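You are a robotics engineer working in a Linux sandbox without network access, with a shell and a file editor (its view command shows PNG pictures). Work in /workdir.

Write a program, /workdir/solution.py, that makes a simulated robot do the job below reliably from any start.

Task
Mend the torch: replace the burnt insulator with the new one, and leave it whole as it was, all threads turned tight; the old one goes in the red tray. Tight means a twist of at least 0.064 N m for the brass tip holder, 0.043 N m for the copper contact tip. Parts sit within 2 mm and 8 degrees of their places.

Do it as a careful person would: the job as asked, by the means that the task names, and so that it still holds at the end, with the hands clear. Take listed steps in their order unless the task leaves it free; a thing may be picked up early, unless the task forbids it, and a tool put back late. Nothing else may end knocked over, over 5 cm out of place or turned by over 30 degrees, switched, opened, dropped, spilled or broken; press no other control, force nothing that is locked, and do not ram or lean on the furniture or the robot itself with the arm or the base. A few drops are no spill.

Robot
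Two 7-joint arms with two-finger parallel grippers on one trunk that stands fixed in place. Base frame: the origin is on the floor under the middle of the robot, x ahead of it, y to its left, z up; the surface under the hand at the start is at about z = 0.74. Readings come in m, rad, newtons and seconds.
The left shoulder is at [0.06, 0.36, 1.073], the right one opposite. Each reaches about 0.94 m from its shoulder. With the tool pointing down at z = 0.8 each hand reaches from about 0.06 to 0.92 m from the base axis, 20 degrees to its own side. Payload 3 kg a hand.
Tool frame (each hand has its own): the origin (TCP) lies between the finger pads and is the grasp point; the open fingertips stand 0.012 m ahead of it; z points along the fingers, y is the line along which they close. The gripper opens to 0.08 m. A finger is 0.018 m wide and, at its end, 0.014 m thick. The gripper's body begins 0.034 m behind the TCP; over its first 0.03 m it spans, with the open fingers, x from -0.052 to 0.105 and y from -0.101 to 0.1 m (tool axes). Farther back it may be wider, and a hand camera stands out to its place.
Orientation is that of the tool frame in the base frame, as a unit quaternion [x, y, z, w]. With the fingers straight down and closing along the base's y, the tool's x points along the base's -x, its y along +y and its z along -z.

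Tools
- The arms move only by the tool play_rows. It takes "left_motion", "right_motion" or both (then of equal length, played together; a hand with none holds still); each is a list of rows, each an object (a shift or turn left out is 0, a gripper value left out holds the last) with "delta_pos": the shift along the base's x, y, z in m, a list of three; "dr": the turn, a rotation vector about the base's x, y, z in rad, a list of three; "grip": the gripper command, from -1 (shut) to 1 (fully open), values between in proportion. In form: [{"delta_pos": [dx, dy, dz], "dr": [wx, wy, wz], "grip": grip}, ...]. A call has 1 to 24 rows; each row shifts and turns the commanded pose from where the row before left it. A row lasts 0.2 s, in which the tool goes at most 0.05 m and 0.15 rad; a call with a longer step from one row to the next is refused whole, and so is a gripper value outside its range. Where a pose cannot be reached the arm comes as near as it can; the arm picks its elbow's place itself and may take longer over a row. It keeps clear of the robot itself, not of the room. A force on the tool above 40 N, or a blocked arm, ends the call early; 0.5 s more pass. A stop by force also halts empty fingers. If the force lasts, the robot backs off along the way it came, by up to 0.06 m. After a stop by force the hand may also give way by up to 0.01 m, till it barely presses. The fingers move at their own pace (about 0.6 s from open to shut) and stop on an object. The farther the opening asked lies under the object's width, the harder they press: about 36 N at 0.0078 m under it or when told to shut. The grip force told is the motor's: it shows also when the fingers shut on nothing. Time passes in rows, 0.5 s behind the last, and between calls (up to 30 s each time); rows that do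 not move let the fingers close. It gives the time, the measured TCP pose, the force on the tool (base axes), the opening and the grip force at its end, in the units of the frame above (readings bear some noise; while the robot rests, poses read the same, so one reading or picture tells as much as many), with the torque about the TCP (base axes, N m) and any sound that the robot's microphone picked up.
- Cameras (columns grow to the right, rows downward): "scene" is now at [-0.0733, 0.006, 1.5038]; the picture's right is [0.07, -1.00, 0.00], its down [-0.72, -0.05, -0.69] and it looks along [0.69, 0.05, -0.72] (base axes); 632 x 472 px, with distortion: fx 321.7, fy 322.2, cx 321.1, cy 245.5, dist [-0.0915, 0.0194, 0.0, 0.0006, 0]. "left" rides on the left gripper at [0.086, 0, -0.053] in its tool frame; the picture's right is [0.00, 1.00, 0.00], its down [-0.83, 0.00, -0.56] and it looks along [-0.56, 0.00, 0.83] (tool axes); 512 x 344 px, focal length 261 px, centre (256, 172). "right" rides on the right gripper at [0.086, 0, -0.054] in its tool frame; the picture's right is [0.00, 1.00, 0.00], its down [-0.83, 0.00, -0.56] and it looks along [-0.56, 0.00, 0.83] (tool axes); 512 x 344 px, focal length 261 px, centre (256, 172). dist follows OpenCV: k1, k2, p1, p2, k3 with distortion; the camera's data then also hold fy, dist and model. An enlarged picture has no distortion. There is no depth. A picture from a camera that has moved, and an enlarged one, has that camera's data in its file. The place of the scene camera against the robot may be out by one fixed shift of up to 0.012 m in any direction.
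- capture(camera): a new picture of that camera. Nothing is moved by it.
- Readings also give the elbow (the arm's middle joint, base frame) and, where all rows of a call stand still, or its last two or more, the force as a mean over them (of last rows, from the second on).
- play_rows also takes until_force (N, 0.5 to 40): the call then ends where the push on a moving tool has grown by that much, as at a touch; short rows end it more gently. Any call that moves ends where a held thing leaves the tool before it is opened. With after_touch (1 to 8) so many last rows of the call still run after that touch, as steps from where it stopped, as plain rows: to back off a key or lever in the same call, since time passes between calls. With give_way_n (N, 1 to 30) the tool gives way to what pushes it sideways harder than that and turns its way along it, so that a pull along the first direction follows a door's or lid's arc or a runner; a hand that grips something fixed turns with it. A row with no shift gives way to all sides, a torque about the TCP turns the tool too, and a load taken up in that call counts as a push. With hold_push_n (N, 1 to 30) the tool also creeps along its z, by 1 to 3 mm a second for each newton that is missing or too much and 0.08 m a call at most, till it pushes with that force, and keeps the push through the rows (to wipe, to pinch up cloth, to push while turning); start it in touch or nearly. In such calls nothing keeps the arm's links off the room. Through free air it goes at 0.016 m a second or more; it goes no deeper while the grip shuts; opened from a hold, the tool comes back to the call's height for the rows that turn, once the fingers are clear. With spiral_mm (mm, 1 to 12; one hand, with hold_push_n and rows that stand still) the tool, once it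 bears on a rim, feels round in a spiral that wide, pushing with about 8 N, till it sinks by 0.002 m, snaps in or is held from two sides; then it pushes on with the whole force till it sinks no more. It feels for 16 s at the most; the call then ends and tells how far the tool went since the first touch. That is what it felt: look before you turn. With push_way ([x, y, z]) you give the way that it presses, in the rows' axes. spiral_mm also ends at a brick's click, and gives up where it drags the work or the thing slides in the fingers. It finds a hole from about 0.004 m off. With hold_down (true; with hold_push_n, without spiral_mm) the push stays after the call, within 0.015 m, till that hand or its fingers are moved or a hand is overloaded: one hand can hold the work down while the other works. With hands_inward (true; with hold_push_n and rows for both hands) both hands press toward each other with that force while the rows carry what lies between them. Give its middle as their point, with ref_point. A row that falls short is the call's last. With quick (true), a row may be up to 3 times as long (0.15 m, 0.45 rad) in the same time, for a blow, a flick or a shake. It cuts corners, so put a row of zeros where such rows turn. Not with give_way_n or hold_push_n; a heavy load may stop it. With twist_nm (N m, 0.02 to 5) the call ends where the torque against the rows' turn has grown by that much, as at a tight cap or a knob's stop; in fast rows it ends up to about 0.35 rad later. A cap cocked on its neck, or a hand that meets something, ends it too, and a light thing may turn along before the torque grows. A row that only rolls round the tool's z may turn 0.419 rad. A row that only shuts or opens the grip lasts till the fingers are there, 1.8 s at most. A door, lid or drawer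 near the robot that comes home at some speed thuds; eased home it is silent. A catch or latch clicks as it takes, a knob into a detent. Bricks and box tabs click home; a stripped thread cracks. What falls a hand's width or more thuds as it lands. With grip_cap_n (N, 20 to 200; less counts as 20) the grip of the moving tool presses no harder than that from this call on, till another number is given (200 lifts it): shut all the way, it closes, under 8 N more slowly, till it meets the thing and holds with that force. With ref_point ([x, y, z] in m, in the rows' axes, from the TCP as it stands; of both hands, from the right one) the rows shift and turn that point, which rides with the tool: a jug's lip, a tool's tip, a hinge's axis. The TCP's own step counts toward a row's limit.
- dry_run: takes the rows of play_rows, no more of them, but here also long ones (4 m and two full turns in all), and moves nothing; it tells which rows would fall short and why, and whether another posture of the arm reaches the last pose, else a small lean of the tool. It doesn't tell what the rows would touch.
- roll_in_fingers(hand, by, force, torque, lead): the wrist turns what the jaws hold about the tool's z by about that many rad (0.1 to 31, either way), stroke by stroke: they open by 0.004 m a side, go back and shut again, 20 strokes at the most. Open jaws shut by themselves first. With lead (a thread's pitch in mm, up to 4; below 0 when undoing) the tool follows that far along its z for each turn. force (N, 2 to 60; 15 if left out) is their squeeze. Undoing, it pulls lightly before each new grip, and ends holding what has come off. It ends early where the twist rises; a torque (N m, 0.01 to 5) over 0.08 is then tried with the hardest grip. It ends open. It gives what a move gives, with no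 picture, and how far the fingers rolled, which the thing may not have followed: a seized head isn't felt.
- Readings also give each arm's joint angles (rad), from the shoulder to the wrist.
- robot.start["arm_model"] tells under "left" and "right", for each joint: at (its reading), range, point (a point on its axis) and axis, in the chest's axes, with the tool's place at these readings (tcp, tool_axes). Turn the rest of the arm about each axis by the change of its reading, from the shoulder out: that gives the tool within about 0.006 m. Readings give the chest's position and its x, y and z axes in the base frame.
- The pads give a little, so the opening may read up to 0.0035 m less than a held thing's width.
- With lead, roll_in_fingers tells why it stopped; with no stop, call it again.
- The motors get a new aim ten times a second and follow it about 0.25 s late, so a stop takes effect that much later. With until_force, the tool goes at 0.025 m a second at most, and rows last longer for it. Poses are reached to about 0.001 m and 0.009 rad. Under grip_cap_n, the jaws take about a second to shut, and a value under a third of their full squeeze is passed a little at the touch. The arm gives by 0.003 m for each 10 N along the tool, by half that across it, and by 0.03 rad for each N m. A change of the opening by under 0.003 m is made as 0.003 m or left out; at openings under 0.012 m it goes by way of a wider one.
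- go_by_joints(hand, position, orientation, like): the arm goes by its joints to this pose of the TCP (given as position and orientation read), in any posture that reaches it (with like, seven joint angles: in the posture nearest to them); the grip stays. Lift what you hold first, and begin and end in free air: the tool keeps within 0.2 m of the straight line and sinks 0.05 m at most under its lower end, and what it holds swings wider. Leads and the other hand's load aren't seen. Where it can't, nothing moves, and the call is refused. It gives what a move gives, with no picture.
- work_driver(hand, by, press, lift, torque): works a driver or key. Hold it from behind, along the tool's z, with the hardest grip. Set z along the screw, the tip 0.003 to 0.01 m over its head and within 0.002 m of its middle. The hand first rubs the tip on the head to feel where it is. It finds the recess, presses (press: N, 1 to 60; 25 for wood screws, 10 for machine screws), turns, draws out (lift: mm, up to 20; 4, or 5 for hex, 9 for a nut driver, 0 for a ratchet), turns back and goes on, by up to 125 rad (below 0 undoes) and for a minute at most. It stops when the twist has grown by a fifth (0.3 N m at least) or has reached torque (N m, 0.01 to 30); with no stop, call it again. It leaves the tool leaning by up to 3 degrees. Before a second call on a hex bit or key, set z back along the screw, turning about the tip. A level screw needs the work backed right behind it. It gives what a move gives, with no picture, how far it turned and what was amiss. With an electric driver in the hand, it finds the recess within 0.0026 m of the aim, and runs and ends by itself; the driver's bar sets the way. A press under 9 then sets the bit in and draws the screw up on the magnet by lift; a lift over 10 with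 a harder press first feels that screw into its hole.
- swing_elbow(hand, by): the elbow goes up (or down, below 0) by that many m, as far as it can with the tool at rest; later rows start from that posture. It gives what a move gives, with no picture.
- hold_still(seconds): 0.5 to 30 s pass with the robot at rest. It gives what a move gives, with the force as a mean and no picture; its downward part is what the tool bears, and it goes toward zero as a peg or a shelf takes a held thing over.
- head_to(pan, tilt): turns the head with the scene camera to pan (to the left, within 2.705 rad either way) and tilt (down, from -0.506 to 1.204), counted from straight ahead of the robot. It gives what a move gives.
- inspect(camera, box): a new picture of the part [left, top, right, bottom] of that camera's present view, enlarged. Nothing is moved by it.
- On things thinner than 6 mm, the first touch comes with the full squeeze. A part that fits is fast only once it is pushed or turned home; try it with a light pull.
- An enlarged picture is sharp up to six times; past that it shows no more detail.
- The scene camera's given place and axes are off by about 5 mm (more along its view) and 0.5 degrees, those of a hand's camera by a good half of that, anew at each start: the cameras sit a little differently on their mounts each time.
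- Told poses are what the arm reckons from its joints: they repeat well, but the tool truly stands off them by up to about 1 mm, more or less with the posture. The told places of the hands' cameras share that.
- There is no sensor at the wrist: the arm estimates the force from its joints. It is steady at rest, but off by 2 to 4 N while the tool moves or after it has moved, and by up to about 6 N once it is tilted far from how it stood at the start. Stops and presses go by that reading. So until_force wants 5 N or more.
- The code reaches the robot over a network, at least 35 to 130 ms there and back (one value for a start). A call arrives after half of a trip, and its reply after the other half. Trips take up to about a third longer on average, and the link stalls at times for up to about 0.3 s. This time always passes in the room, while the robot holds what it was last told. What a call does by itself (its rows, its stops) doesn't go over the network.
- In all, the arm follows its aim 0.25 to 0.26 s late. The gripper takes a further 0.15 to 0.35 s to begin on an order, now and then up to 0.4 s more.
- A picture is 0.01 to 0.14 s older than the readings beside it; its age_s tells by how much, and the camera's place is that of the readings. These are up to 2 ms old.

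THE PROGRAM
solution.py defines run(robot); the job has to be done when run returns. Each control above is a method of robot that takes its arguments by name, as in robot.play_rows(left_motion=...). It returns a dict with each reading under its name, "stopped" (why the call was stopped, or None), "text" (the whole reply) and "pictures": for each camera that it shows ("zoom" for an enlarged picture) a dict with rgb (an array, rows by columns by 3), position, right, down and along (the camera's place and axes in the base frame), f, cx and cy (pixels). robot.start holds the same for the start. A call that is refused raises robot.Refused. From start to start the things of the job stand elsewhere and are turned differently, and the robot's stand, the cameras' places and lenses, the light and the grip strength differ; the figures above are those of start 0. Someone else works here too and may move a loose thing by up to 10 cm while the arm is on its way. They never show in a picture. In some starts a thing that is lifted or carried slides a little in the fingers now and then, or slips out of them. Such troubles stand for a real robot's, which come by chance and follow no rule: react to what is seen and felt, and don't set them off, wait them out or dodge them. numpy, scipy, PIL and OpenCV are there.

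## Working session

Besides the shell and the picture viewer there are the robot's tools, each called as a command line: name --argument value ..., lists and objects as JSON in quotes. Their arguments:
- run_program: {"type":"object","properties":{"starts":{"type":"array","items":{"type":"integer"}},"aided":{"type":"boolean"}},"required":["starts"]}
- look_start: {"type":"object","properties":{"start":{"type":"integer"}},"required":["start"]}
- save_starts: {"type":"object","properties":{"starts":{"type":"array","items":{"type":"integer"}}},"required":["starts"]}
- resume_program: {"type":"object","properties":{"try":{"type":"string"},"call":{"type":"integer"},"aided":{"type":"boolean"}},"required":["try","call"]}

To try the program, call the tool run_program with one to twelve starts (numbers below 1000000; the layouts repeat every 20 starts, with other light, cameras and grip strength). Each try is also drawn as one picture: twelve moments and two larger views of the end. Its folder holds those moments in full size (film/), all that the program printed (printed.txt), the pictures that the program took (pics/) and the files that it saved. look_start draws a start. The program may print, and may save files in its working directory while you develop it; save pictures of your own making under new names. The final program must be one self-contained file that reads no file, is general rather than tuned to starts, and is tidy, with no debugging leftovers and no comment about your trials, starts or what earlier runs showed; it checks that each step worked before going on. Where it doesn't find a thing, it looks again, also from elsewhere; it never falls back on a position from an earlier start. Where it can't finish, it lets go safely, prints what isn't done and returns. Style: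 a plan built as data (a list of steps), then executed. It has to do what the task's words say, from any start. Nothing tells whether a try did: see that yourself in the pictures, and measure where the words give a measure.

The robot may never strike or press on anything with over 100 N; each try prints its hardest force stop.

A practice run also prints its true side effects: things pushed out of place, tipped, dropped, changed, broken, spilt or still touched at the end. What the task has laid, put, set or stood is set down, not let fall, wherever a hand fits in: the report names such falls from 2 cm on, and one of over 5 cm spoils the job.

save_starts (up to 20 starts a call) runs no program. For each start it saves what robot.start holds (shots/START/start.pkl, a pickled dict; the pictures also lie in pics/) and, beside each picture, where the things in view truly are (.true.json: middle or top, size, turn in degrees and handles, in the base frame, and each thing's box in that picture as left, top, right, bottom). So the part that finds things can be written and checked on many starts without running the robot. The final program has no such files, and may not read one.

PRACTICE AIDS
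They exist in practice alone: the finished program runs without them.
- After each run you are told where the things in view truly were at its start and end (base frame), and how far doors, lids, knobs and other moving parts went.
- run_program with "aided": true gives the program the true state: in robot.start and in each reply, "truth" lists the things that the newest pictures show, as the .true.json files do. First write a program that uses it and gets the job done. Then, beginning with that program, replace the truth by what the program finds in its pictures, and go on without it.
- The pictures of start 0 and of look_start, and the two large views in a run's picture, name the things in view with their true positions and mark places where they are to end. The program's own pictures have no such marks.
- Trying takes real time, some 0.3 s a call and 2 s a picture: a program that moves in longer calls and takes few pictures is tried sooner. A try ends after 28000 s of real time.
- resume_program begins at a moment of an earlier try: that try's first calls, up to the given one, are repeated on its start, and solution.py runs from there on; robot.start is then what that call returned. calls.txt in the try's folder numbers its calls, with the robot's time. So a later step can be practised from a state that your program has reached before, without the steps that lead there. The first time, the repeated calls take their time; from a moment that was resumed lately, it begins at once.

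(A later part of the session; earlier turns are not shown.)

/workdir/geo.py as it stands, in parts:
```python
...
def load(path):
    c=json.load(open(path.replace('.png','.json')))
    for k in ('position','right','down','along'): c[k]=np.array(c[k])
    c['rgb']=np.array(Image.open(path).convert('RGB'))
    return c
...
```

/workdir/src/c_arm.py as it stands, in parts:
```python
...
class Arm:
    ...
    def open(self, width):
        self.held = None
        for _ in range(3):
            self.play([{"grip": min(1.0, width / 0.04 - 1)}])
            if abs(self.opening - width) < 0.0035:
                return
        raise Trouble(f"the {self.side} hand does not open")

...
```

```bash
cd /workdir && cat src/c_arm.py && cat src/d_bench.py
```

```text
# ---------------------------------------------------------------- the arms

FINGERS_DOWN = np.diag([-1.0, 1.0, -1.0])
LENS_PLACE = np.array([0.086, 0.0, -0.0535])
LENS_AXES = np.array([[0.0, -0.8264, -0.563], [1.0, 0.0, 0.0], [0.0, -0.563, 0.8264]])
STILL = {"delta_pos": [0.0, 0.0, 0.0]}


def attitude_of(yaw, tilt=0.0):
    """The tool's axes. At yaw 0 its camera looks ahead; a tilt above 0 raises the camera."""
    return turned(UP, yaw) @ FINGERS_DOWN @ turned(LEFT, tilt)


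def zoom_box(view, point, half_width):
    """The part of a camera's picture that shows half_width on each side of a point."""
    size = np.array(view.picture["size"], float)
    half = view.focal[0] * half_width / ((point - view.eye) @ view.axes[:, 2])
    half = np.clip(half, size[0] / 12, size[0] / 2) * size / size[0]
    middle = np.clip(view.pixel(point), half, size - half)
    return [int(round(value)) for value in (*(middle - half), *(middle + half))]


class Arm:
    """One arm with its hand camera. It keeps account of the pose that it was told to take."""

    def __init__(self, robot, side, readings):
        self.robot, self.side, self.readings = robot, side, readings
        self.sign = 1 if side == "left" else -1
        self.shoulder = np.array([0.06, 0.36 * self.sign, 1.073])
        self.home = np.array([0.33, 0.48 * self.sign, 1.13])
        self.aim, self.aim_axes = self.position, self.attitude
        self.yaw = math.atan2(-self.aim_axes[0, 1], self.aim_axes[1, 1])
        self.tilt = 0.0
        self.lens = robot.start["pictures"][side]
        self.tint = None                # the table's colour in this camera
        self.mount = np.zeros(6)
        self.lens_place, self.lens_axes = LENS_PLACE, LENS_AXES
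        self.axis = None                # where the torch's axis meets the table
        self.held = None

    @property
    def position(self):
        return np.array(self.readings[self.side + "_position"])

    @property
    def attitude(self):
        return Rotation.from_quat(self.readings[self.side + "_orientation"]).as_matrix()

    @property
    def force(self):
        return np.array(self.readings[self.side + "_contact_force"])

    @property
    def opening(self):
        return self.readings[self.side + "_opening"]

    def reaches(self, place):
        return 0.25 < apart(place, self.shoulder) < 0.77

    def yaw_range(self, place):
        """The yaws that the last joint allows over a place."""
        bearing = math.atan2(place[1] - self.shoulder[1], place[0] - self.shoulder[0])
        return sorted(self.sign * limit + 0.5 * bearing for limit in (-200 * DEG, 65 * DEG))

    def play(self, rows, **options):
        """Plays rows; returns why they were cut short, or None."""
        stopped = None
        for first in range(0, len(rows), 24):
            reply = self.robot.play_rows(**{self.side + "_motion": rows[first:first + 24]}, **options)
            self.readings.update(reply)
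            stopped = reply["stopped"]
            if stopped:
                break
        return stopped

    def check_hold(self, stopped=None):
        """Raises Slipped if the held part has left the jaws."""
        if self.held and stopped:
            self.play([STILL] * 2)
        if self.held and abs(self.opening - self.held.width) > 0.004:
            part, self.held = self.held, None
            self.aim, self.aim_axes = self.position, self.attitude
            raise Slipped(f"the {part.name} has left the {self.side} hand")

    def move(self, place, yaw=None, tilt=None, step=0.04, rest=0, **options):
        """Commands a straight move; returns why it was cut short, or None."""
        yaw, tilt = self.yaw if yaw is None else yaw, self.tilt if tilt is None else tilt
        start, shift = self.aim, place - self.aim
        swing = abs(yaw - self.yaw) + abs(tilt - self.tilt)
        count = max(1, math.ceil(np.linalg.norm(shift) / step - 0.01), math.ceil(swing / 0.13))
        rows, axes = [], self.aim_axes
        for share in np.arange(1, count + 1) / count:
            goal = attitude_of(self.yaw + share * (yaw - self.yaw), self.tilt + share * (tilt - self.tilt))
            turn = Rotation.from_matrix(goal @ axes.T).as_rotvec()
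            turn *= min(1.0, 0.148 / max(np.linalg.norm(turn), 1e-9))
            rows.append({"delta_pos": (shift / count).tolist(), "dr": turn.tolist()})
            axes = Rotation.from_rotvec(turn).as_matrix() @ axes
        stopped = self.play(rows + [STILL] * rest, **options)
        self.aim, self.aim_axes = np.array(place), axes
        if stopped and swing:
            self.take_stock(yaw)
        elif stopped:
            way = unit(shift + 1e-12)
            self.aim = start + way * ((self.position - start) @ way)
        else:
            self.yaw, self.tilt = yaw, tilt
        self.check_hold(stopped)
        return stopped

    def take_stock(self, yaw):
        """Takes the measured pose for the commanded one, on the way to a yaw."""
        self.aim, self.aim_axes = self.position, self.attitude
        middle = (self.yaw + yaw) / 2
        off = math.atan2(-self.aim_axes[0, 1], self.aim_axes[1, 1]) - middle
        self.yaw = middle + (off + math.pi) % (2 * math.pi) - math.pi
        self.tilt = math.atan2(self.aim_axes[2, 0], -self.aim_axes[2, 2])

    def go(self, place, yaw=None, tilt=None, step=0.04, within=0.0012):
        """Moves through free air and makes sure of having arrived."""
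        for attempt in range(5):
            stopped = self.move(place, yaw, tilt, step, rest=1)
            if stopped:
                raise Trouble(f"the {self.side} arm was stopped: {stopped}")
            off = self.position - self.aim
            skew = Rotation.from_matrix(self.attitude @ self.aim_axes.T).as_rotvec()
            far = np.linalg.norm(off) > 0.0012 or np.linalg.norm(skew) > 0.012
            # Small errors are mostly the joints' friction, so only a share of them is believed.
            share = 1.0 if far else 0.35
            self.aim = self.aim + share * off
            self.aim_axes = Rotation.from_rotvec(share * skew).as_matrix() @ self.aim_axes
            if not far and (np.linalg.norm(off) < within or attempt > 1):
                return
        raise Trouble(f"the {self.side} arm cannot reach {np.round(place, 3)}")

    def rise(self, z):
        if self.aim[2] < z - 0.002:
            self.go(at_height(self.aim, z), step=0.03)

    def feel_down(self, place, force=5.0, step=0.0015):
        """Lowers the tool toward a place until something bears it; tells whether it got there."""
        reached = self.position[2] + 0.002
        while self.move(place, step=step, until_force=force):
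            # A stop may be mere noise in the force, so it counts only once it comes twice.
            if self.position[2] > reached - 0.0007:
                return False
            reached = self.position[2]
        return True

    def roll(self, angle, climb=0.0):
        """Turns about the upright tool's axis, anticlockwise from above."""
        count = math.ceil(abs(angle) / 0.35)
        stopped = self.play([{"delta_pos": [0, 0, climb / count], "dr": [0, 0, angle / count]}] * count)
        self.check_hold(stopped)
        if stopped:
            self.take_stock(self.yaw + angle)
            raise Trouble(f"the {self.side} wrist was stopped: {stopped}")
        self.aim, self.aim_axes = self.aim + UP * climb, turned(UP, angle) @ self.aim_axes
        self.yaw += angle

    def open(self, width):
        self.held = None
        for _ in range(3):
            self.play([{"grip": min(1.0, width / 0.04 - 1)}])
            if abs(self.opening - width) < 0.0035:
                return
        raise Trouble(f"the {self.side} hand does not open")

    def shut_on(self, part):
        self.play([{"grip": -1.0}])
        self.play([STILL])
        self.held = part
        self.check_hold()

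    def look(self, point=None, half_width=0.03):
        """A picture from the hand, enlarged round a point if one is given."""
        if point is None:
            return View(self.robot.capture(camera=self.side)["pictures"][self.side], self.mount)
        axes = self.attitude @ self.lens_axes
        camera = dict(self.lens, position=self.position + self.attitude @ self.lens_place,
                      right=axes[:, 0], down=axes[:, 1], along=axes[:, 2], size=self.lens["rgb"].shape[1::-1])
        box = zoom_box(View(camera, self.mount), point, half_width)
        return View(self.robot.inspect(camera=self.side, box=box)["pictures"]["zoom"], self.mount)

    def pose_in(self, view):
        """The tool's place and axes when a picture was taken."""
        told = View(view.picture)
        axes = told.axes @ self.lens_axes.T
        return told.eye - axes @ self.lens_place, axes

    def calibrate(self, mouth):
        """Finds how the camera sits on the hand by viewing the nozzle's mouth from all round."""
        sightings, lenses = [], []
        guess = np.r_[np.zeros(6), mouth]

        def misfit(x):
            errors = [x[:3] / 0.003, x[3:6] / 0.005, (x[6:] - mouth) / 0.02]
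            for picture, seen in sightings:
                view = View(picture, x[:6])
                errors.append(((x[6:] - view.eye) @ view.axes - seen) @ sight_weights(seen))
            return np.concatenate(errors)

        for back, yaw, tilt in CALIBRATION_POSES:
            yaw, tilt = -self.sign * yaw * DEG, tilt * DEG
            self.go(guess[6:] - attitude_of(yaw, tilt)[:, 2] * back, yaw, tilt)
            view = self.look(guess[6:], 0.03)
            ways = (view.axes[:, 0], view.axes[:, 1], 8 * unit(guess[6:] - view.eye))
            reach = 0.008 if len(sightings) < 3 else 0.005
            found, match = fit_circles(view, guess[6:], MOUTH_RADII, ways, (reach, reach, 0.0012))
            if match < 0.35:
                continue
            told = View(view.picture)
            sightings.append((view.picture, (found - view.eye) @ view.axes))
            lenses.append(self.attitude.T @ np.column_stack([told.eye - self.position, told.axes]))
            guess = least_squares(misfit, guess, x_scale=MM, loss="soft_l1", f_scale=2.0).x
            self.mount = guess[:6]
        if len(sightings) < len(CALIBRATION_POSES) - 2 or np.median(abs(misfit(guess)[9:])) > 2.5:
            raise Trouble(f"the {self.side} camera does not get a steady view of the nozzle")
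        lens = np.median(lenses, axis=0)
        self.lens_place, self.lens_axes = lens[:, 0], Rotation.from_matrix(lens[:, 1:]).as_matrix()
        self.axis = guess[6:] - UP * MOUTH
        self.go(guess[6:] + UP * 0.08, 0.0, 0.0)


def sight_weights(seen):
    """Weights for an error in a sighting, which is much surer across the line of sight than along it."""
    along = np.outer(unit(seen), unit(seen))
    return along / (0.8 * MM) + (np.eye(3) - along) / (0.12 * MM)


MOUTH_RADII = (NOZZLE.outside[-1][1] * MM, NOZZLE.bore[0][1] * MM)
CALIBRATION_POSES = (       # the TCP's distance from the mouth; yaw and tilt in degrees
    (0.13, 0, 0), (0.05, 0, 0), (0.04, 90, 0), (0.08, 180, 0), (0.025, 180, 0), (0.0, 180, 0),
    (0.0, 90, 0), (0.0, 0, 0), (0.03, 0, -20), (0.03, 0, 25), (0.03, -45, 0))


# ---------------------------------------------------------------- the bench

CELL = 0.002
CORNER = np.array([0.15, -0.6])
GRID = np.stack(np.meshgrid(*(CORNER[k] + CELL * np.arange(n) for k, n in enumerate((425, 700))),
                            indexing="ij"), -1)

# The torch's body as a chain of balls: along its heading, to the left, top, radius.
TORCH_BODY = ((0.0, 0.0, 0.112, 0.013), (0.025, 0.0, 0.092, 0.016), (0.06, 0.0, 0.087, 0.020),
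              (0.125, 0.0, 0.040, 0.020), (0.16, -0.015, 0.025, 0.012), (0.175, -0.115, 0.025, 0.012))

# The hand as boxes in the tool frame: x from, x to, half width in y, z from, z to.
HAND_BOXES = ((-0.024, 0.024, 0.102, -0.11, -0.034), (-0.054, -0.024, 0.05, -0.085, -0.036),
              (0.024, 0.11, 0.03, -0.10, -0.042), (-0.046, 0.046, 0.046, -0.2, -0.10))


def cell_of(places):
    index = np.round((np.asarray(places)[..., :2] - CORNER) / CELL).astype(int)
    index = np.clip(index, 0, np.array(GRID.shape[:2]) - 1)
    return index[..., 0], index[..., 1]


def disc(place, radius):
    return np.linalg.norm(GRID - place[:2], axis=-1) < radius


def round_kernel(radius):
    size = 2 * round(radius / CELL) + 1
    return cv2.getStructuringElement(cv2.MORPH_ELLIPSE, (size, size))


def opened(mask, radius):
    return cv2.morphologyEx(mask.astype(np.uint8), cv2.MORPH_OPEN, round_kernel(radius)) > 0


def grown(mask, radius):
    return cv2.dilate(mask.astype(np.uint8), round_kernel(radius)) > 0


def depth_in(mask):
    """For each cell, how far it lies inside a mask."""
    return cv2.distanceTransform(mask.astype(np.uint8), cv2.DIST_L2, 5) * CELL


def blobs(mask):
    """The patches of a mask as (area, middle, own mask), the largest first."""
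    count, labels, stats, middles = cv2.connectedComponentsWithStats(mask.astype(np.uint8))
    order = sorted(range(1, count), key=lambda k: -stats[k, cv2.CC_STAT_AREA])[:40]
    return [(stats[k, cv2.CC_STAT_AREA] * CELL ** 2, CORNER + middles[k][::-1] * CELL, labels == k) for k in order]


def box_points(x0, x1, y0, y1, z0, z1, spacing=0.006):
    ticks = [np.linspace(a, b, math.ceil((b - a) / spacing) + 1) for a, b in ((x0, x1), (y0, y1), (z0, z1))]
    points = np.stack(np.meshgrid(*ticks), -1).reshape(-1, 3)
    return points[(np.isin(points[:, 0], (x0, x1)) | np.isin(points[:, 1], (y0, y1)) | (points[:, 2] == z1))]


HAND_POINTS = np.vstack([box_points(x0, x1, -y, y, z0, z1, 0.009) for x0, x1, y, z0, z1 in HAND_BOXES])


def finger_points(opening):
    finger = np.vstack([box_points(-0.009, 0.009, opening / 2, opening / 2 + 0.014, -0.01, FINGERTIP, 0.004),
                        box_points(-0.014, 0.014, opening / 2, opening / 2 + 0.03, -0.034, -0.012)])
    return np.vstack([finger, finger * [1, -1, 1]])


class TopView:
    """A picture laid flat on the plane at height z, in colours counted from the table's."""

    def __init__(self, view, z, table_tint, hand=None):
        self.view, self.z = view, z
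        points = np.dstack([GRID, np.full(GRID.shape[:2], z)])
        pixels = view.pixel(points)
        self.tints = sample(view.tints() - table_tint, pixels)
        self.shown = view.shows(points)
        if hand is not None:
            self.shown &= sample(hand, pixels) == 0

    def tinted(self, tint, within):
        return self.shown & (np.linalg.norm(self.tints - tint, axis=-1) < within)

    def clutter(self):
        return self.shown & ~self.tinted((0, 0), 0.16)

    def cover(self, points):
        """The cells that a convex thing with these points hides."""
        mask = np.zeros(GRID.shape[:2], np.uint8)
        cells = np.column_stack(cell_of(self.view.behind(points, self.z))[::-1])
        return cv2.fillConvexPoly(mask, cv2.convexHull(cells.astype(np.int32)), 1) > 0


def body_points(part, foot, attitude=np.eye(3)):
    return foot + np.vstack([circle(r * MM, h * MM, 16)[0] for h, r in part.outside]) @ attitude.T


def finger_mask(arm, view):
    """The pixels that the hand's own fingers, and what they hold, may hide."""
    mask = np.zeros(view.picture["rgb"].shape[:2], np.uint8)
    place, axes = arm.pose_in(view)
    inner = 0.0 if arm.held else arm.opening / 2
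    for side in (1, -1):
        corners = [(x, side * y, z) for x in (-0.016, 0.016)
                   for y, z in ((inner, 0.017), (arm.opening / 2 + 0.018, 0.017), (inner, -0.04), (0.09, -0.04))]
        pixels = view.pixel(place + np.array(corners) @ axes.T)
        cv2.fillConvexPoly(mask, cv2.convexHull(pixels.astype(np.int32)), 255)
    return mask


class Bench:
    """What stands on the table and how high, for choosing where the hands and parts may go."""

    def __init__(self, axis, heading):
        self.axis, self.heading = axis, heading
        self.level = axis[2]
        self.torch_top = MOUTH
        self.standing = {}          # part: its foot, for the parts that stand on the table
        self.clutter = np.ones(GRID.shape[:2], bool)
        self.tray = np.zeros(GRID.shape[:2], bool)
        self.walls = np.zeros(GRID.shape[:2], bool)

    def update(self, top):
        """Takes in a top view; what a part that stands there hides counts as bare table."""
        clutter = top.clutter()
        for part, foot in self.standing.items():
            if part is not TIP:
                clutter &= ~grown(top.cover(body_points(part, foot)), 0.004)
        self.clutter[top.shown] = opened(clutter, CELL)[top.shown]
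        self.tray[top.shown] = opened(top.tinted(TINT_TRAY, 0.6), 0.008)[top.shown]
        beyond = GRID[..., 0] > self.axis[0] + 0.1
        self.walls = opened(self.clutter & ~grown(self.tray, 0.01), 0.04) & beyond

    def heights(self, without=None):
        """The height of everything over the table, but for one part."""
        heights = np.where(self.clutter, TRAY_RIM + 0.002, 0.0).astype(np.float32)
        heights[depth_in(self.tray) > 0.014] = 0.0
        heights += np.minimum(depth_in(self.walls) * 3, 0.3)
        for a, b in zip(TORCH_BODY, TORCH_BODY[1:]):
            for along, left, top, radius in np.linspace(a, b, 10):
                place = self.axis + turned(UP, self.heading) @ [along, left, 0]
                self.stamp(heights, place, radius, top)
        self.stamp(heights, self.axis, NOZZLE.radius, self.torch_top)
        for part, foot in self.standing.items():
            if part is not without:
                self.stamp(heights, foot, part.radius, foot[2] - self.level + part.height)
        return heights

    @staticmethod
    def stamp(heights, place, radius, top):
        mask = np.zeros(heights.shape, np.uint8)
        cv2.circle(mask, tuple(int(k) for k in cell_of(place)[::-1]), math.ceil(radius / CELL), 1, -1)
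        np.maximum(heights, mask * np.float32(top), out=heights)

    def clearances(self, poses, opening, without=None):
        """For each (arm, place, yaw, tilt), the room round a hand that comes down to it; below 0 for none."""
        heights = self.heights(without)
        margins = (0.0, 0.002, 0.004, 0.008, 0.014, 0.022)
        maps = [cv2.dilate(heights, round_kernel(margin)) for margin in margins]
        tool = np.vstack([HAND_POINTS, finger_points(opening)])
        forearm = box_points(0, 0.15, -0.08, 0.08, 0.145, 0.145, 0.01)
        result = []
        for arm, place, yaw, tilt in poses:
            axes = attitude_of(yaw, tilt)
            bearing = math.atan2(*(arm.shoulder - place)[1::-1])
            wrist = forearm @ turned(UP, bearing).T - 0.145 * (UP + axes[:, 2])
            points = place + np.vstack([tool @ axes.T, wrist])
            over, cells = points[:, 2] - self.level, cell_of(points)
            free = [margin for margin, tops in zip(margins, maps) if (over > tops[cells]).all()]
            result.append(max(free, default=-1.0))
        return np.array(result)

    def free_spot(self, part, arm, wanted, keep_clear=()):
        """The place nearest to wanted where a part can be set down and taken again."""
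        heights = self.heights(part)
        room, from_tall = depth_in((heights == 0) & ~self.tray), depth_in(heights < 0.045)
        good = (room > 0.045) & (from_tall > 0.13)
        if part is NOZZLE:
            for place in (*keep_clear, *self.standing.values()):
                good &= ~disc(place, 0.15)
        good &= disc(arm.shoulder, 0.74) & ~disc(arm.shoulder, 0.3)
        if not good.any():
            raise Trouble(f"there is no room to set the {part.name} down")
        places = GRID[good]
        return at_height(places[np.linalg.norm(places - wanted[:2], axis=1).argmin()], self.level)
```

```bash
cd /workdir && cat devlib.py && cat mk.sh last.sh && cat t4.py && cat vis0.py
```

```text
import numpy as np, math, pickle
from scipy.spatial.transform import Rotation as Rot
np.set_printoptions(precision=4, suppress=True, linewidth=160)
DOWN = np.array([[-1.,0,0],[0,1,0],[0,0,-1]])
def down(yaw=0.0):
    return Rot.from_euler('z', yaw).as_matrix() @ DOWN
def grip_of(w): return float(np.clip(w/0.04-1,-1,1))
class Bot:
    def __init__(s, robot):
        s.r=robot; s.last=dict(robot.start)
        if 'left_position' not in s.last: s.upd(robot.hold_still(seconds=0.5))
        s.cp={h:s.pos(h) for h in ('left','right')}; s.cR={h:s.R(h) for h in ('left','right')}
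    def upd(s, r):
        s.last.update(r); s.rep=r; return r
    def pos(s,h): return np.array(s.last[h+'_position'],float)
    def R(s,h): return Rot.from_quat(s.last[h+'_orientation']).as_matrix()
    def st(s,h,tag=''):
        l=s.last
        e=Rot.from_matrix(s.R(h)@DOWN.T).as_rotvec()
        print(f"{tag:14s} t={l['time_s']} p={s.pos(h)} rv={np.round(e,3)} F={l[h+'_contact_force']} T={l[h+'_wrist_torque']} o={l[h+'_opening']} g={l[h+'_grasp_force']} stop={str(l.get('stopped'))[:70]}")
        if hasattr(s,'rep'): s.extra()
    def extra(s):
        known=('time_s','left_','right_','chest','head pan')
        x=[x for x in s.rep['text'].split('\n') if not x.startswith(known) and 'joints allow' not in x and not x.startswith('stopped')]
        if x: print('   >>',x)
    def rows(s,h,rows,**k):
        return s.upd(s.r.play_rows(**{h+'_motion':rows},**k))
    def move(s,h,p=None,R=None,grip=None,step=0.04,rstep=0.14,tail=0,**k):
        p0,R0=s.cp[h],s.cR[h]
        dp=np.zeros(3) if p is None else np.array(p,float)-p0
        dr=np.zeros(3) if R is None else Rot.from_matrix(R@R0.T).as_rotvec()
        return s.step(h,dp,dr,grip,step,rstep,tail,**k)
    def step(s,h,dp,dr=np.zeros(3),grip=None,step=0.04,rstep=0.14,tail=0,**k):
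        dp=np.array(dp,float); dr=np.array(dr,float)
        p0,R0=s.cp[h],s.cR[h]
        n=max(1,math.ceil(np.linalg.norm(dp)/step-1e-6),math.ceil(np.linalg.norm(dr)/rstep-1e-6))
        row={'delta_pos':(dp/n).tolist(),'dr':(dr/n).tolist()}
        if grip is not None: row['grip']=grip
        rows=[row]*n+[{'delta_pos':[0,0,0]}]*tail
        for i in range(0,len(rows),24):
            r=s.rows(h,rows[i:i+24],**k)
            if r['stopped']: break
        if r['stopped'] or 'hold_push_n' in k:
            s.cp[h]=s.pos(h); s.cR[h]=s.R(h)
            if np.linalg.norm(dr)<1e-6: s.cR[h]=R0
        else:
            s.cp[h]=p0+dp; s.cR[h]=Rot.from_rotvec(dr).as_matrix()@R0
        return r
    def sync(s,h): s.cp[h]=s.pos(h); s.cR[h]=s.R(h)
    def turn(s,h,a,dz=0,rstep=0.4,**k): return s.step(h,[0,0,dz],[0,0,a],rstep=rstep,**k)
    def shift(s,h,d,step=0.04,**k): return s.step(h,d,step=step,**k)
    def show(s,*names):
        print('   TRUE',[(t['name'][:12],t['centre'],t['yaw'],t['tilt']) for t in s.truth if any(n in t['name'] for n in names)])
    def grip(s,h,w,**k):
        return s.rows(h,[{'grip':grip_of(w)}],**k)
    def zoom(s,cam,pt,half):
        """enlarged picture around a 3d point; half = half width in m"""
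        c=s.cam(cam)
        d=np.array(pt)-c['position']; z=d@c['along']
        u=c['cx']+c['f']*(d@c['right'])/z; v=c['cy']+c['f']*(d@c['down'])/z
        hw=c['f']*half/z; W,H=(632,472) if cam=='scene' else (512,344)
        hh=hw*H/W
        u=np.clip(u,hw,W-hw); v=np.clip(v,hh,H-hh)
        r=s.r.inspect(camera=cam,box=[int(u-hw),int(v-hh),int(u+hw),int(v+hh)])
        s.truth=r.get('truth')
        return r['pictures']['zoom']
    def cam(s,cam):
        if cam=='scene': return dict(position=np.array([-0.0733,0.006,1.5038]),right=np.array([0.0659,-0.9978,0]),down=np.array([-0.7226,-0.0477,-0.6896]),along=np.array([0.6881,0.0455,-0.7242]),f=321.7,cx=321.1,cy=245.5)
        R=s.R(cam)
        return dict(position=s.pos(cam)+R@[0.086,0,-0.0535],right=R@[0,1,0],down=R@[-0.8264,0,-0.563],along=R@[-0.563,0,0.8264],f=260.8,cx=256,cy=172)
    def tr(s):
        for t in (s.truth or []):
            if 'roller' not in t['name'] and 'rib' not in t['name'] and 'axle' not in t['name']: print('     ',t)
#!/bin/bash
# builds solution.py from devlib + an experiment read from stdin
cat /workdir/devlib.py - > /workdir/solution.py
#!/bin/bash
# show the printout of the newest try and build a montage of its enlarged pictures
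d=$(ls -d /workdir/runs/*/ | tail -1); echo $d
cut -c1-${W:-220} $d/printed.txt | head -${N:-200}
ls $d/pics/*zoom.png >/dev/null 2>&1 && python3 /workdir/montage.py /workdir/pics/m.png ${C:-3} ${S:-1} $(ls $d/pics/*zoom.png | tail -${K:-12})
exec(open('/workdir/src/a_parts.py').read()+open('/workdir/src/b_vision.py').read())
from geo import load
import pickle,time
from PIL import Image, ImageDraw
M=pickle.load(open('mounts.pkl','rb')); mount,T=M[('013_start0','left')]
z0=T[2]-MOUTH
ims=[]
def t(part,path,foot,ways=(AHEAD,LEFT),reach=.004):
    v=View(load(path),mount); t0=time.time()
    f,m=fit_part(v,part,np.array(foot),ways,reach)
    sp=fit_spin(v,part,f) if part.hexagon else None
    P,_=outline(part,f,np.eye(3),v.eye,sp)
    im=Image.fromarray(v.picture['rgb']).resize((1024,688),Image.LANCZOS); d=ImageDraw.Draw(im)
    uv=v.pixel(P)*2+.5
    for u,w in uv: d.ellipse([u-1.5,w-1.5,u+1.5,w+1.5],fill=(0,255,255))
    c=(uv.min(0)+uv.max(0))/2; ims.append(im.crop((c[0]-160,c[1]-250,c[0]+160,c[1]+250)))
    print(part.name,np.round((f-foot)*1e3,2),round(m,2),sp and round(sp/DEG),round(time.time()-t0,2))
on=lambda p:[*T[:2],z0+p.seat]
t(TIP,'runs/004_start0/pics/051_zoom.png',on(TIP))
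t(TIP,'runs/003_start0/pics/034_zoom.png',on(TIP),(AHEAD,LEFT,UP),.002)
t(TIP,'runs/006_start0/pics/081_zoom.png',[.5501,.0203,.9582-.0195],(AHEAD,LEFT,UP),.002)
t(HOLDER,'runs/007_start0/pics/112_zoom.png',on(HOLDER))
t(HOLDER,'runs/008_start0/pics/177_zoom.png',[.45,-.05,.7405])
t(SPACER,'runs/008_start0/pics/186_zoom.png',[.55,.02,.911],(AHEAD,LEFT,UP),.002)
t(DIFFUSER,'runs/007_start0/pics/102_zoom.png',[.55,.02,.929],(AHEAD,LEFT,UP),.002)
t(BURNT,'runs/008_start0/pics/195_zoom.png',on(BURNT))
t(NOZZLE,'runs/003_start0/pics/004_zoom.png',on(NOZZLE))
t(NOZZLE,'runs/003_start0/pics/009_zoom.png',on(NOZZLE))
W=Image.new('RGB',(1600,1000))
for k,i in enumerate(ims): W.paste(i,(k%5*320,k//5*500))
W.save('pics/m.png')
import numpy as np, cv2, math
from scipy.spatial.transform import Rotation
from scipy.optimize import least_squares, minimize
from scipy.ndimage import map_coordinates
np.set_printoptions(precision=4, suppress=True, linewidth=160)
UP=np.array([0,0,1.])
class View:
    def __init__(s,pic,mount=np.zeros(6)):
        s.pic=pic; s.rgb=np.asarray(pic['rgb'])
        told=np.column_stack([pic['right'],pic['down'],pic['along']])
        s.eye=np.asarray(pic['position'])+told@mount[:3]
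        s.axes=told@Rotation.from_rotvec(mount[3:]).as_matrix()
        s.f=np.array([pic['f'],pic.get('fy',pic['f'])]); s.c=np.array([pic['cx'],pic['cy']])-0.5
        s._t={}
    def pixel(s,P):
        q=(np.asarray(P)-s.eye)@s.axes
        return q[...,:2]/q[...,2:]*s.f+s.c
    def tensor(s,sig):
        if sig not in s._t:
            im=cv2.GaussianBlur(np.log(s.rgb.astype(np.float32)+20),(0,0),sig)
            gx=cv2.Sobel(im,-1,1,0)*(sig/8*2.5); gy=cv2.Sobel(im,-1,0,1)*(sig/8*2.5)
            s._t[sig]=np.dstack([(gx*gx).mean(2),(gx*gy).mean(2),(gy*gy).mean(2)])
        return s._t[sig]
    def score(s,P,T,sig):
        uv=s.pixel(P); t=s.pixel(P+T*1e-4)-uv; t/=np.linalg.norm(t,axis=-1,keepdims=True)+1e-12
        sh=uv.shape[:-1]
        m=uv.reshape(-1,sh[-1],2).astype(np.float32)
        J=np.stack([map_coordinates(s.tensor(sig)[...,k],[m[...,1],m[...,0]],order=1) for k in range(3)],-1).reshape(*sh,3)
        tx,ty=t[...,0],t[...,1]
        n=np.sqrt(np.maximum(J[...,0]*ty*ty-2*J[...,1]*tx*ty+J[...,2]*tx*tx,0))
        a=np.sqrt(np.maximum(J[...,0]*tx*tx+2*J[...,1]*tx*ty+J[...,2]*ty*ty,0))
        return (n-a)/(n+0.15)
def circle(r,n=60):
    a=np.arange(n)*2*np.pi/n
    return np.column_stack([r*np.cos(a),r*np.sin(a),0*a]),np.column_stack([-np.sin(a),np.cos(a),0*a])
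```

View /workdir/start0/pics/000_scene.png

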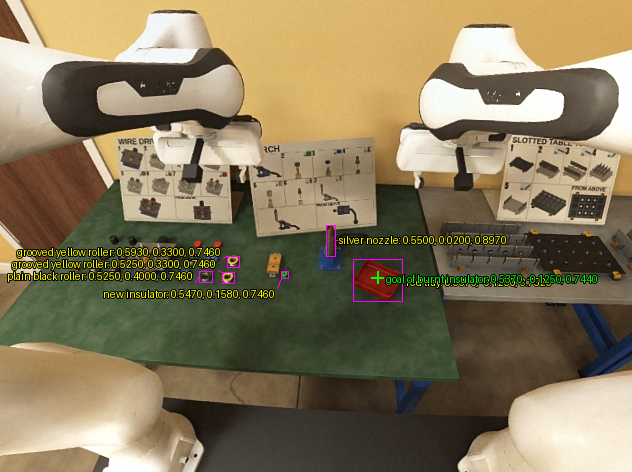

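```bash
cd /workdir && ls runs runs/014_start0 runs/013_start1 runs/013_start1/pics | head -120; cat shots/3/pics/000_scene.true.json | python3 -c "
import json,sys
d=json.load(sys.stdin)
for t in d['things']: print(t)"; python3 -c "
import pickle
s=pickle.load(open('shots/3/start.pkl','rb'))
print(s.keys()); print({k:(v if k!='rgb' else v.shape) for k,v in s['pictures']['scene'].items()}); print({k:(v if k!='rgb' else v.shape) for k,v in s['pictures']['left'].items()})"; cat geo.py; nproc
```

```text
runs:
002_start0
003_start0
004_start0
005_start0
006_start0
007_start0
008_start0
009_start0
010_start0
011_start0
012_start0
013_start0
013_start1
013_start10
014_start0

runs/013_start1:
cal.pkl
calls.txt
film
film.png
pics
printed.txt
solution.py

runs/013_start1/pics:
000_left.json
000_left.png
000_right.json
000_right.png
000_scene.json
000_scene.png
004_scene.json
004_scene.png
008_zoom.json
008_zoom.png
010_zoom.json
010_zoom.png
012_zoom.json
012_zoom.png
014_zoom.json
014_zoom.png
017_zoom.json
017_zoom.png
019_zoom.json
019_zoom.png
021_zoom.json
021_zoom.png
024_zoom.json
024_zoom.png
026_zoom.json
026_zoom.png
028_zoom.json
028_zoom.png
031_zoom.json
031_zoom.png
033_zoom.json
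033_zoom.png
035_zoom.json
035_zoom.png
042_zoom.json
042_zoom.png
044_zoom.json
044_zoom.png
046_zoom.json
046_zoom.png
048_zoom.json
048_zoom.png
051_zoom.json
051_zoom.png
053_zoom.json
053_zoom.png
055_zoom.json
055_zoom.png
058_zoom.json
058_zoom.png
060_zoom.json
060_zoom.png
062_zoom.json
062_zoom.png
065_zoom.json
065_zoom.png
067_zoom.json
067_zoom.png
069_zoom.json
069_zoom.png

runs/014_start0:
calls.txt
film
film.png
pics
printed.txt
solution.py
{'name': 'new insulator', 'centre': [0.56, 0.188, 0.746], 'size': [0.018, 0.017, 0.012], 'yaw': 93.0, 'tilt': 0, 'foot_top_z': [0.74, 0.752]}
{'name': 'copper contact tip', 'centre': [0.55, 0.07, 0.927], 'size': [0.014, 0.012, 0.03], 'yaw': -90.0, 'tilt': 0, 'foot_top_z': [0.912, 0.942]}
{'name': 'silver nozzle', 'centre': [0.55, 0.07, 0.897], 'size': [0.025, 0.025, 0.094], 'yaw': -90.0, 'tilt': 0, 'foot_top_z': [0.85, 0.944], 'box': [295, 226, 304, 253]}
{'name': 'mig scrap', 'top': [0.568, -0.104, 0.744], 'size': [0.094, 0.114], 'yaw': 74.0}
{'name': 'red tray', 'centre': [0.568, -0.104, 0.752], 'size': [0.1, 0.12, 0.025], 'yaw': 74.0, 'tilt': 0, 'foot_top_z': [0.74, 0.765], 'box': [334, 248, 370, 283]}
{'name': 'grooved yellow roller', 'centre': [0.525, 0.38, 0.746], 'size': [0.036, 0.036, 0.012], 'yaw': -90.0, 'tilt': 0, 'foot_top_z': [0.74, 0.752], 'box': [206, 270, 218, 281]}
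{'name': 'grooved yellow roller', 'centre': [0.593, 0.38, 0.746], 'size': [0.036, 0.036, 0.012], 'yaw': -90.0, 'tilt': 0, 'foot_top_z': [0.74, 0.752], 'box': [211, 256, 222, 266]}
dict_keys(['stopped', 'text', 'time_s', 'left_position', 'left_orientation', 'left_contact_force', 'left_wrist_torque', 'left_opening', 'left_grasp_force', 'left_joint angles', 'left_elbow', 'right_position', 'right_orientation', 'right_contact_force', 'right_wrist_torque', 'right_opening', 'right_grasp_force', 'right_joint angles', 'right_elbow', 'chest position', 'chest axes', 'head pan, tilt', 'pictures', 'arm_model'])
{'position': array([-7.2600e-02,  5.0000e-04,  1.5046e+00]), 'right': array([ 0.0055, -1.    ,  0.    ]), 'down': array([-0.7181, -0.004 , -0.6959]), 'along': array([ 0.6959,  0.0039, -0.7182]), 'f': 286.2, 'cx': 321.1, 'cy': 245.5, 'fy': 286.7, 'dist': array([-0.0915,  0.0194,  0.    ,  0.0006,  0.    ]), 'model': 'radial', 'age_s': 0.119, 'rgb': (472, 632, 3)}
{'position': array([0.4599, 0.2888, 1.2344]), 'right': array([-0.0019,  1.    ,  0.001 ]), 'down': array([0.8271, 0.001 , 0.562 ]), 'along': array([ 0.562 ,  0.0019, -0.8271]), 'f': 260.8, 'cx': 256.0, 'cy': 172.0, 'age_s': 0.135, 'rgb': (344, 512, 3)}
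import json, numpy as np
from PIL import Image
np.set_printoptions(precision=4, suppress=True, linewidth=160)
def load(path):
    c=json.load(open(path.replace('.png','.json')))
    for k in ('position','right','down','along'): c[k]=np.array(c[k])
    c['rgb']=np.array(Image.open(path).convert('RGB'))
    return c
def ray(c,u,v):
    d=c['along']+c['right']*(u-c['cx'])/c['f']+c['down']*(v-c['cy'])/c.get('fy',c['f'])
    return d/np.linalg.norm(d)
def onz(c,u,v,z):
    d=ray(c,u,v); return c['position']+d*(z-c['position'][2])/d[2]
def tri(obs):
    A=np.zeros((3,3)); b=np.zeros(3)
    for c,u,v in obs:
        d=ray(c,u,v); M=np.eye(3)-np.outer(d,d); A+=M; b+=M@c['position']
    return np.linalg.solve(A,b)
2
```

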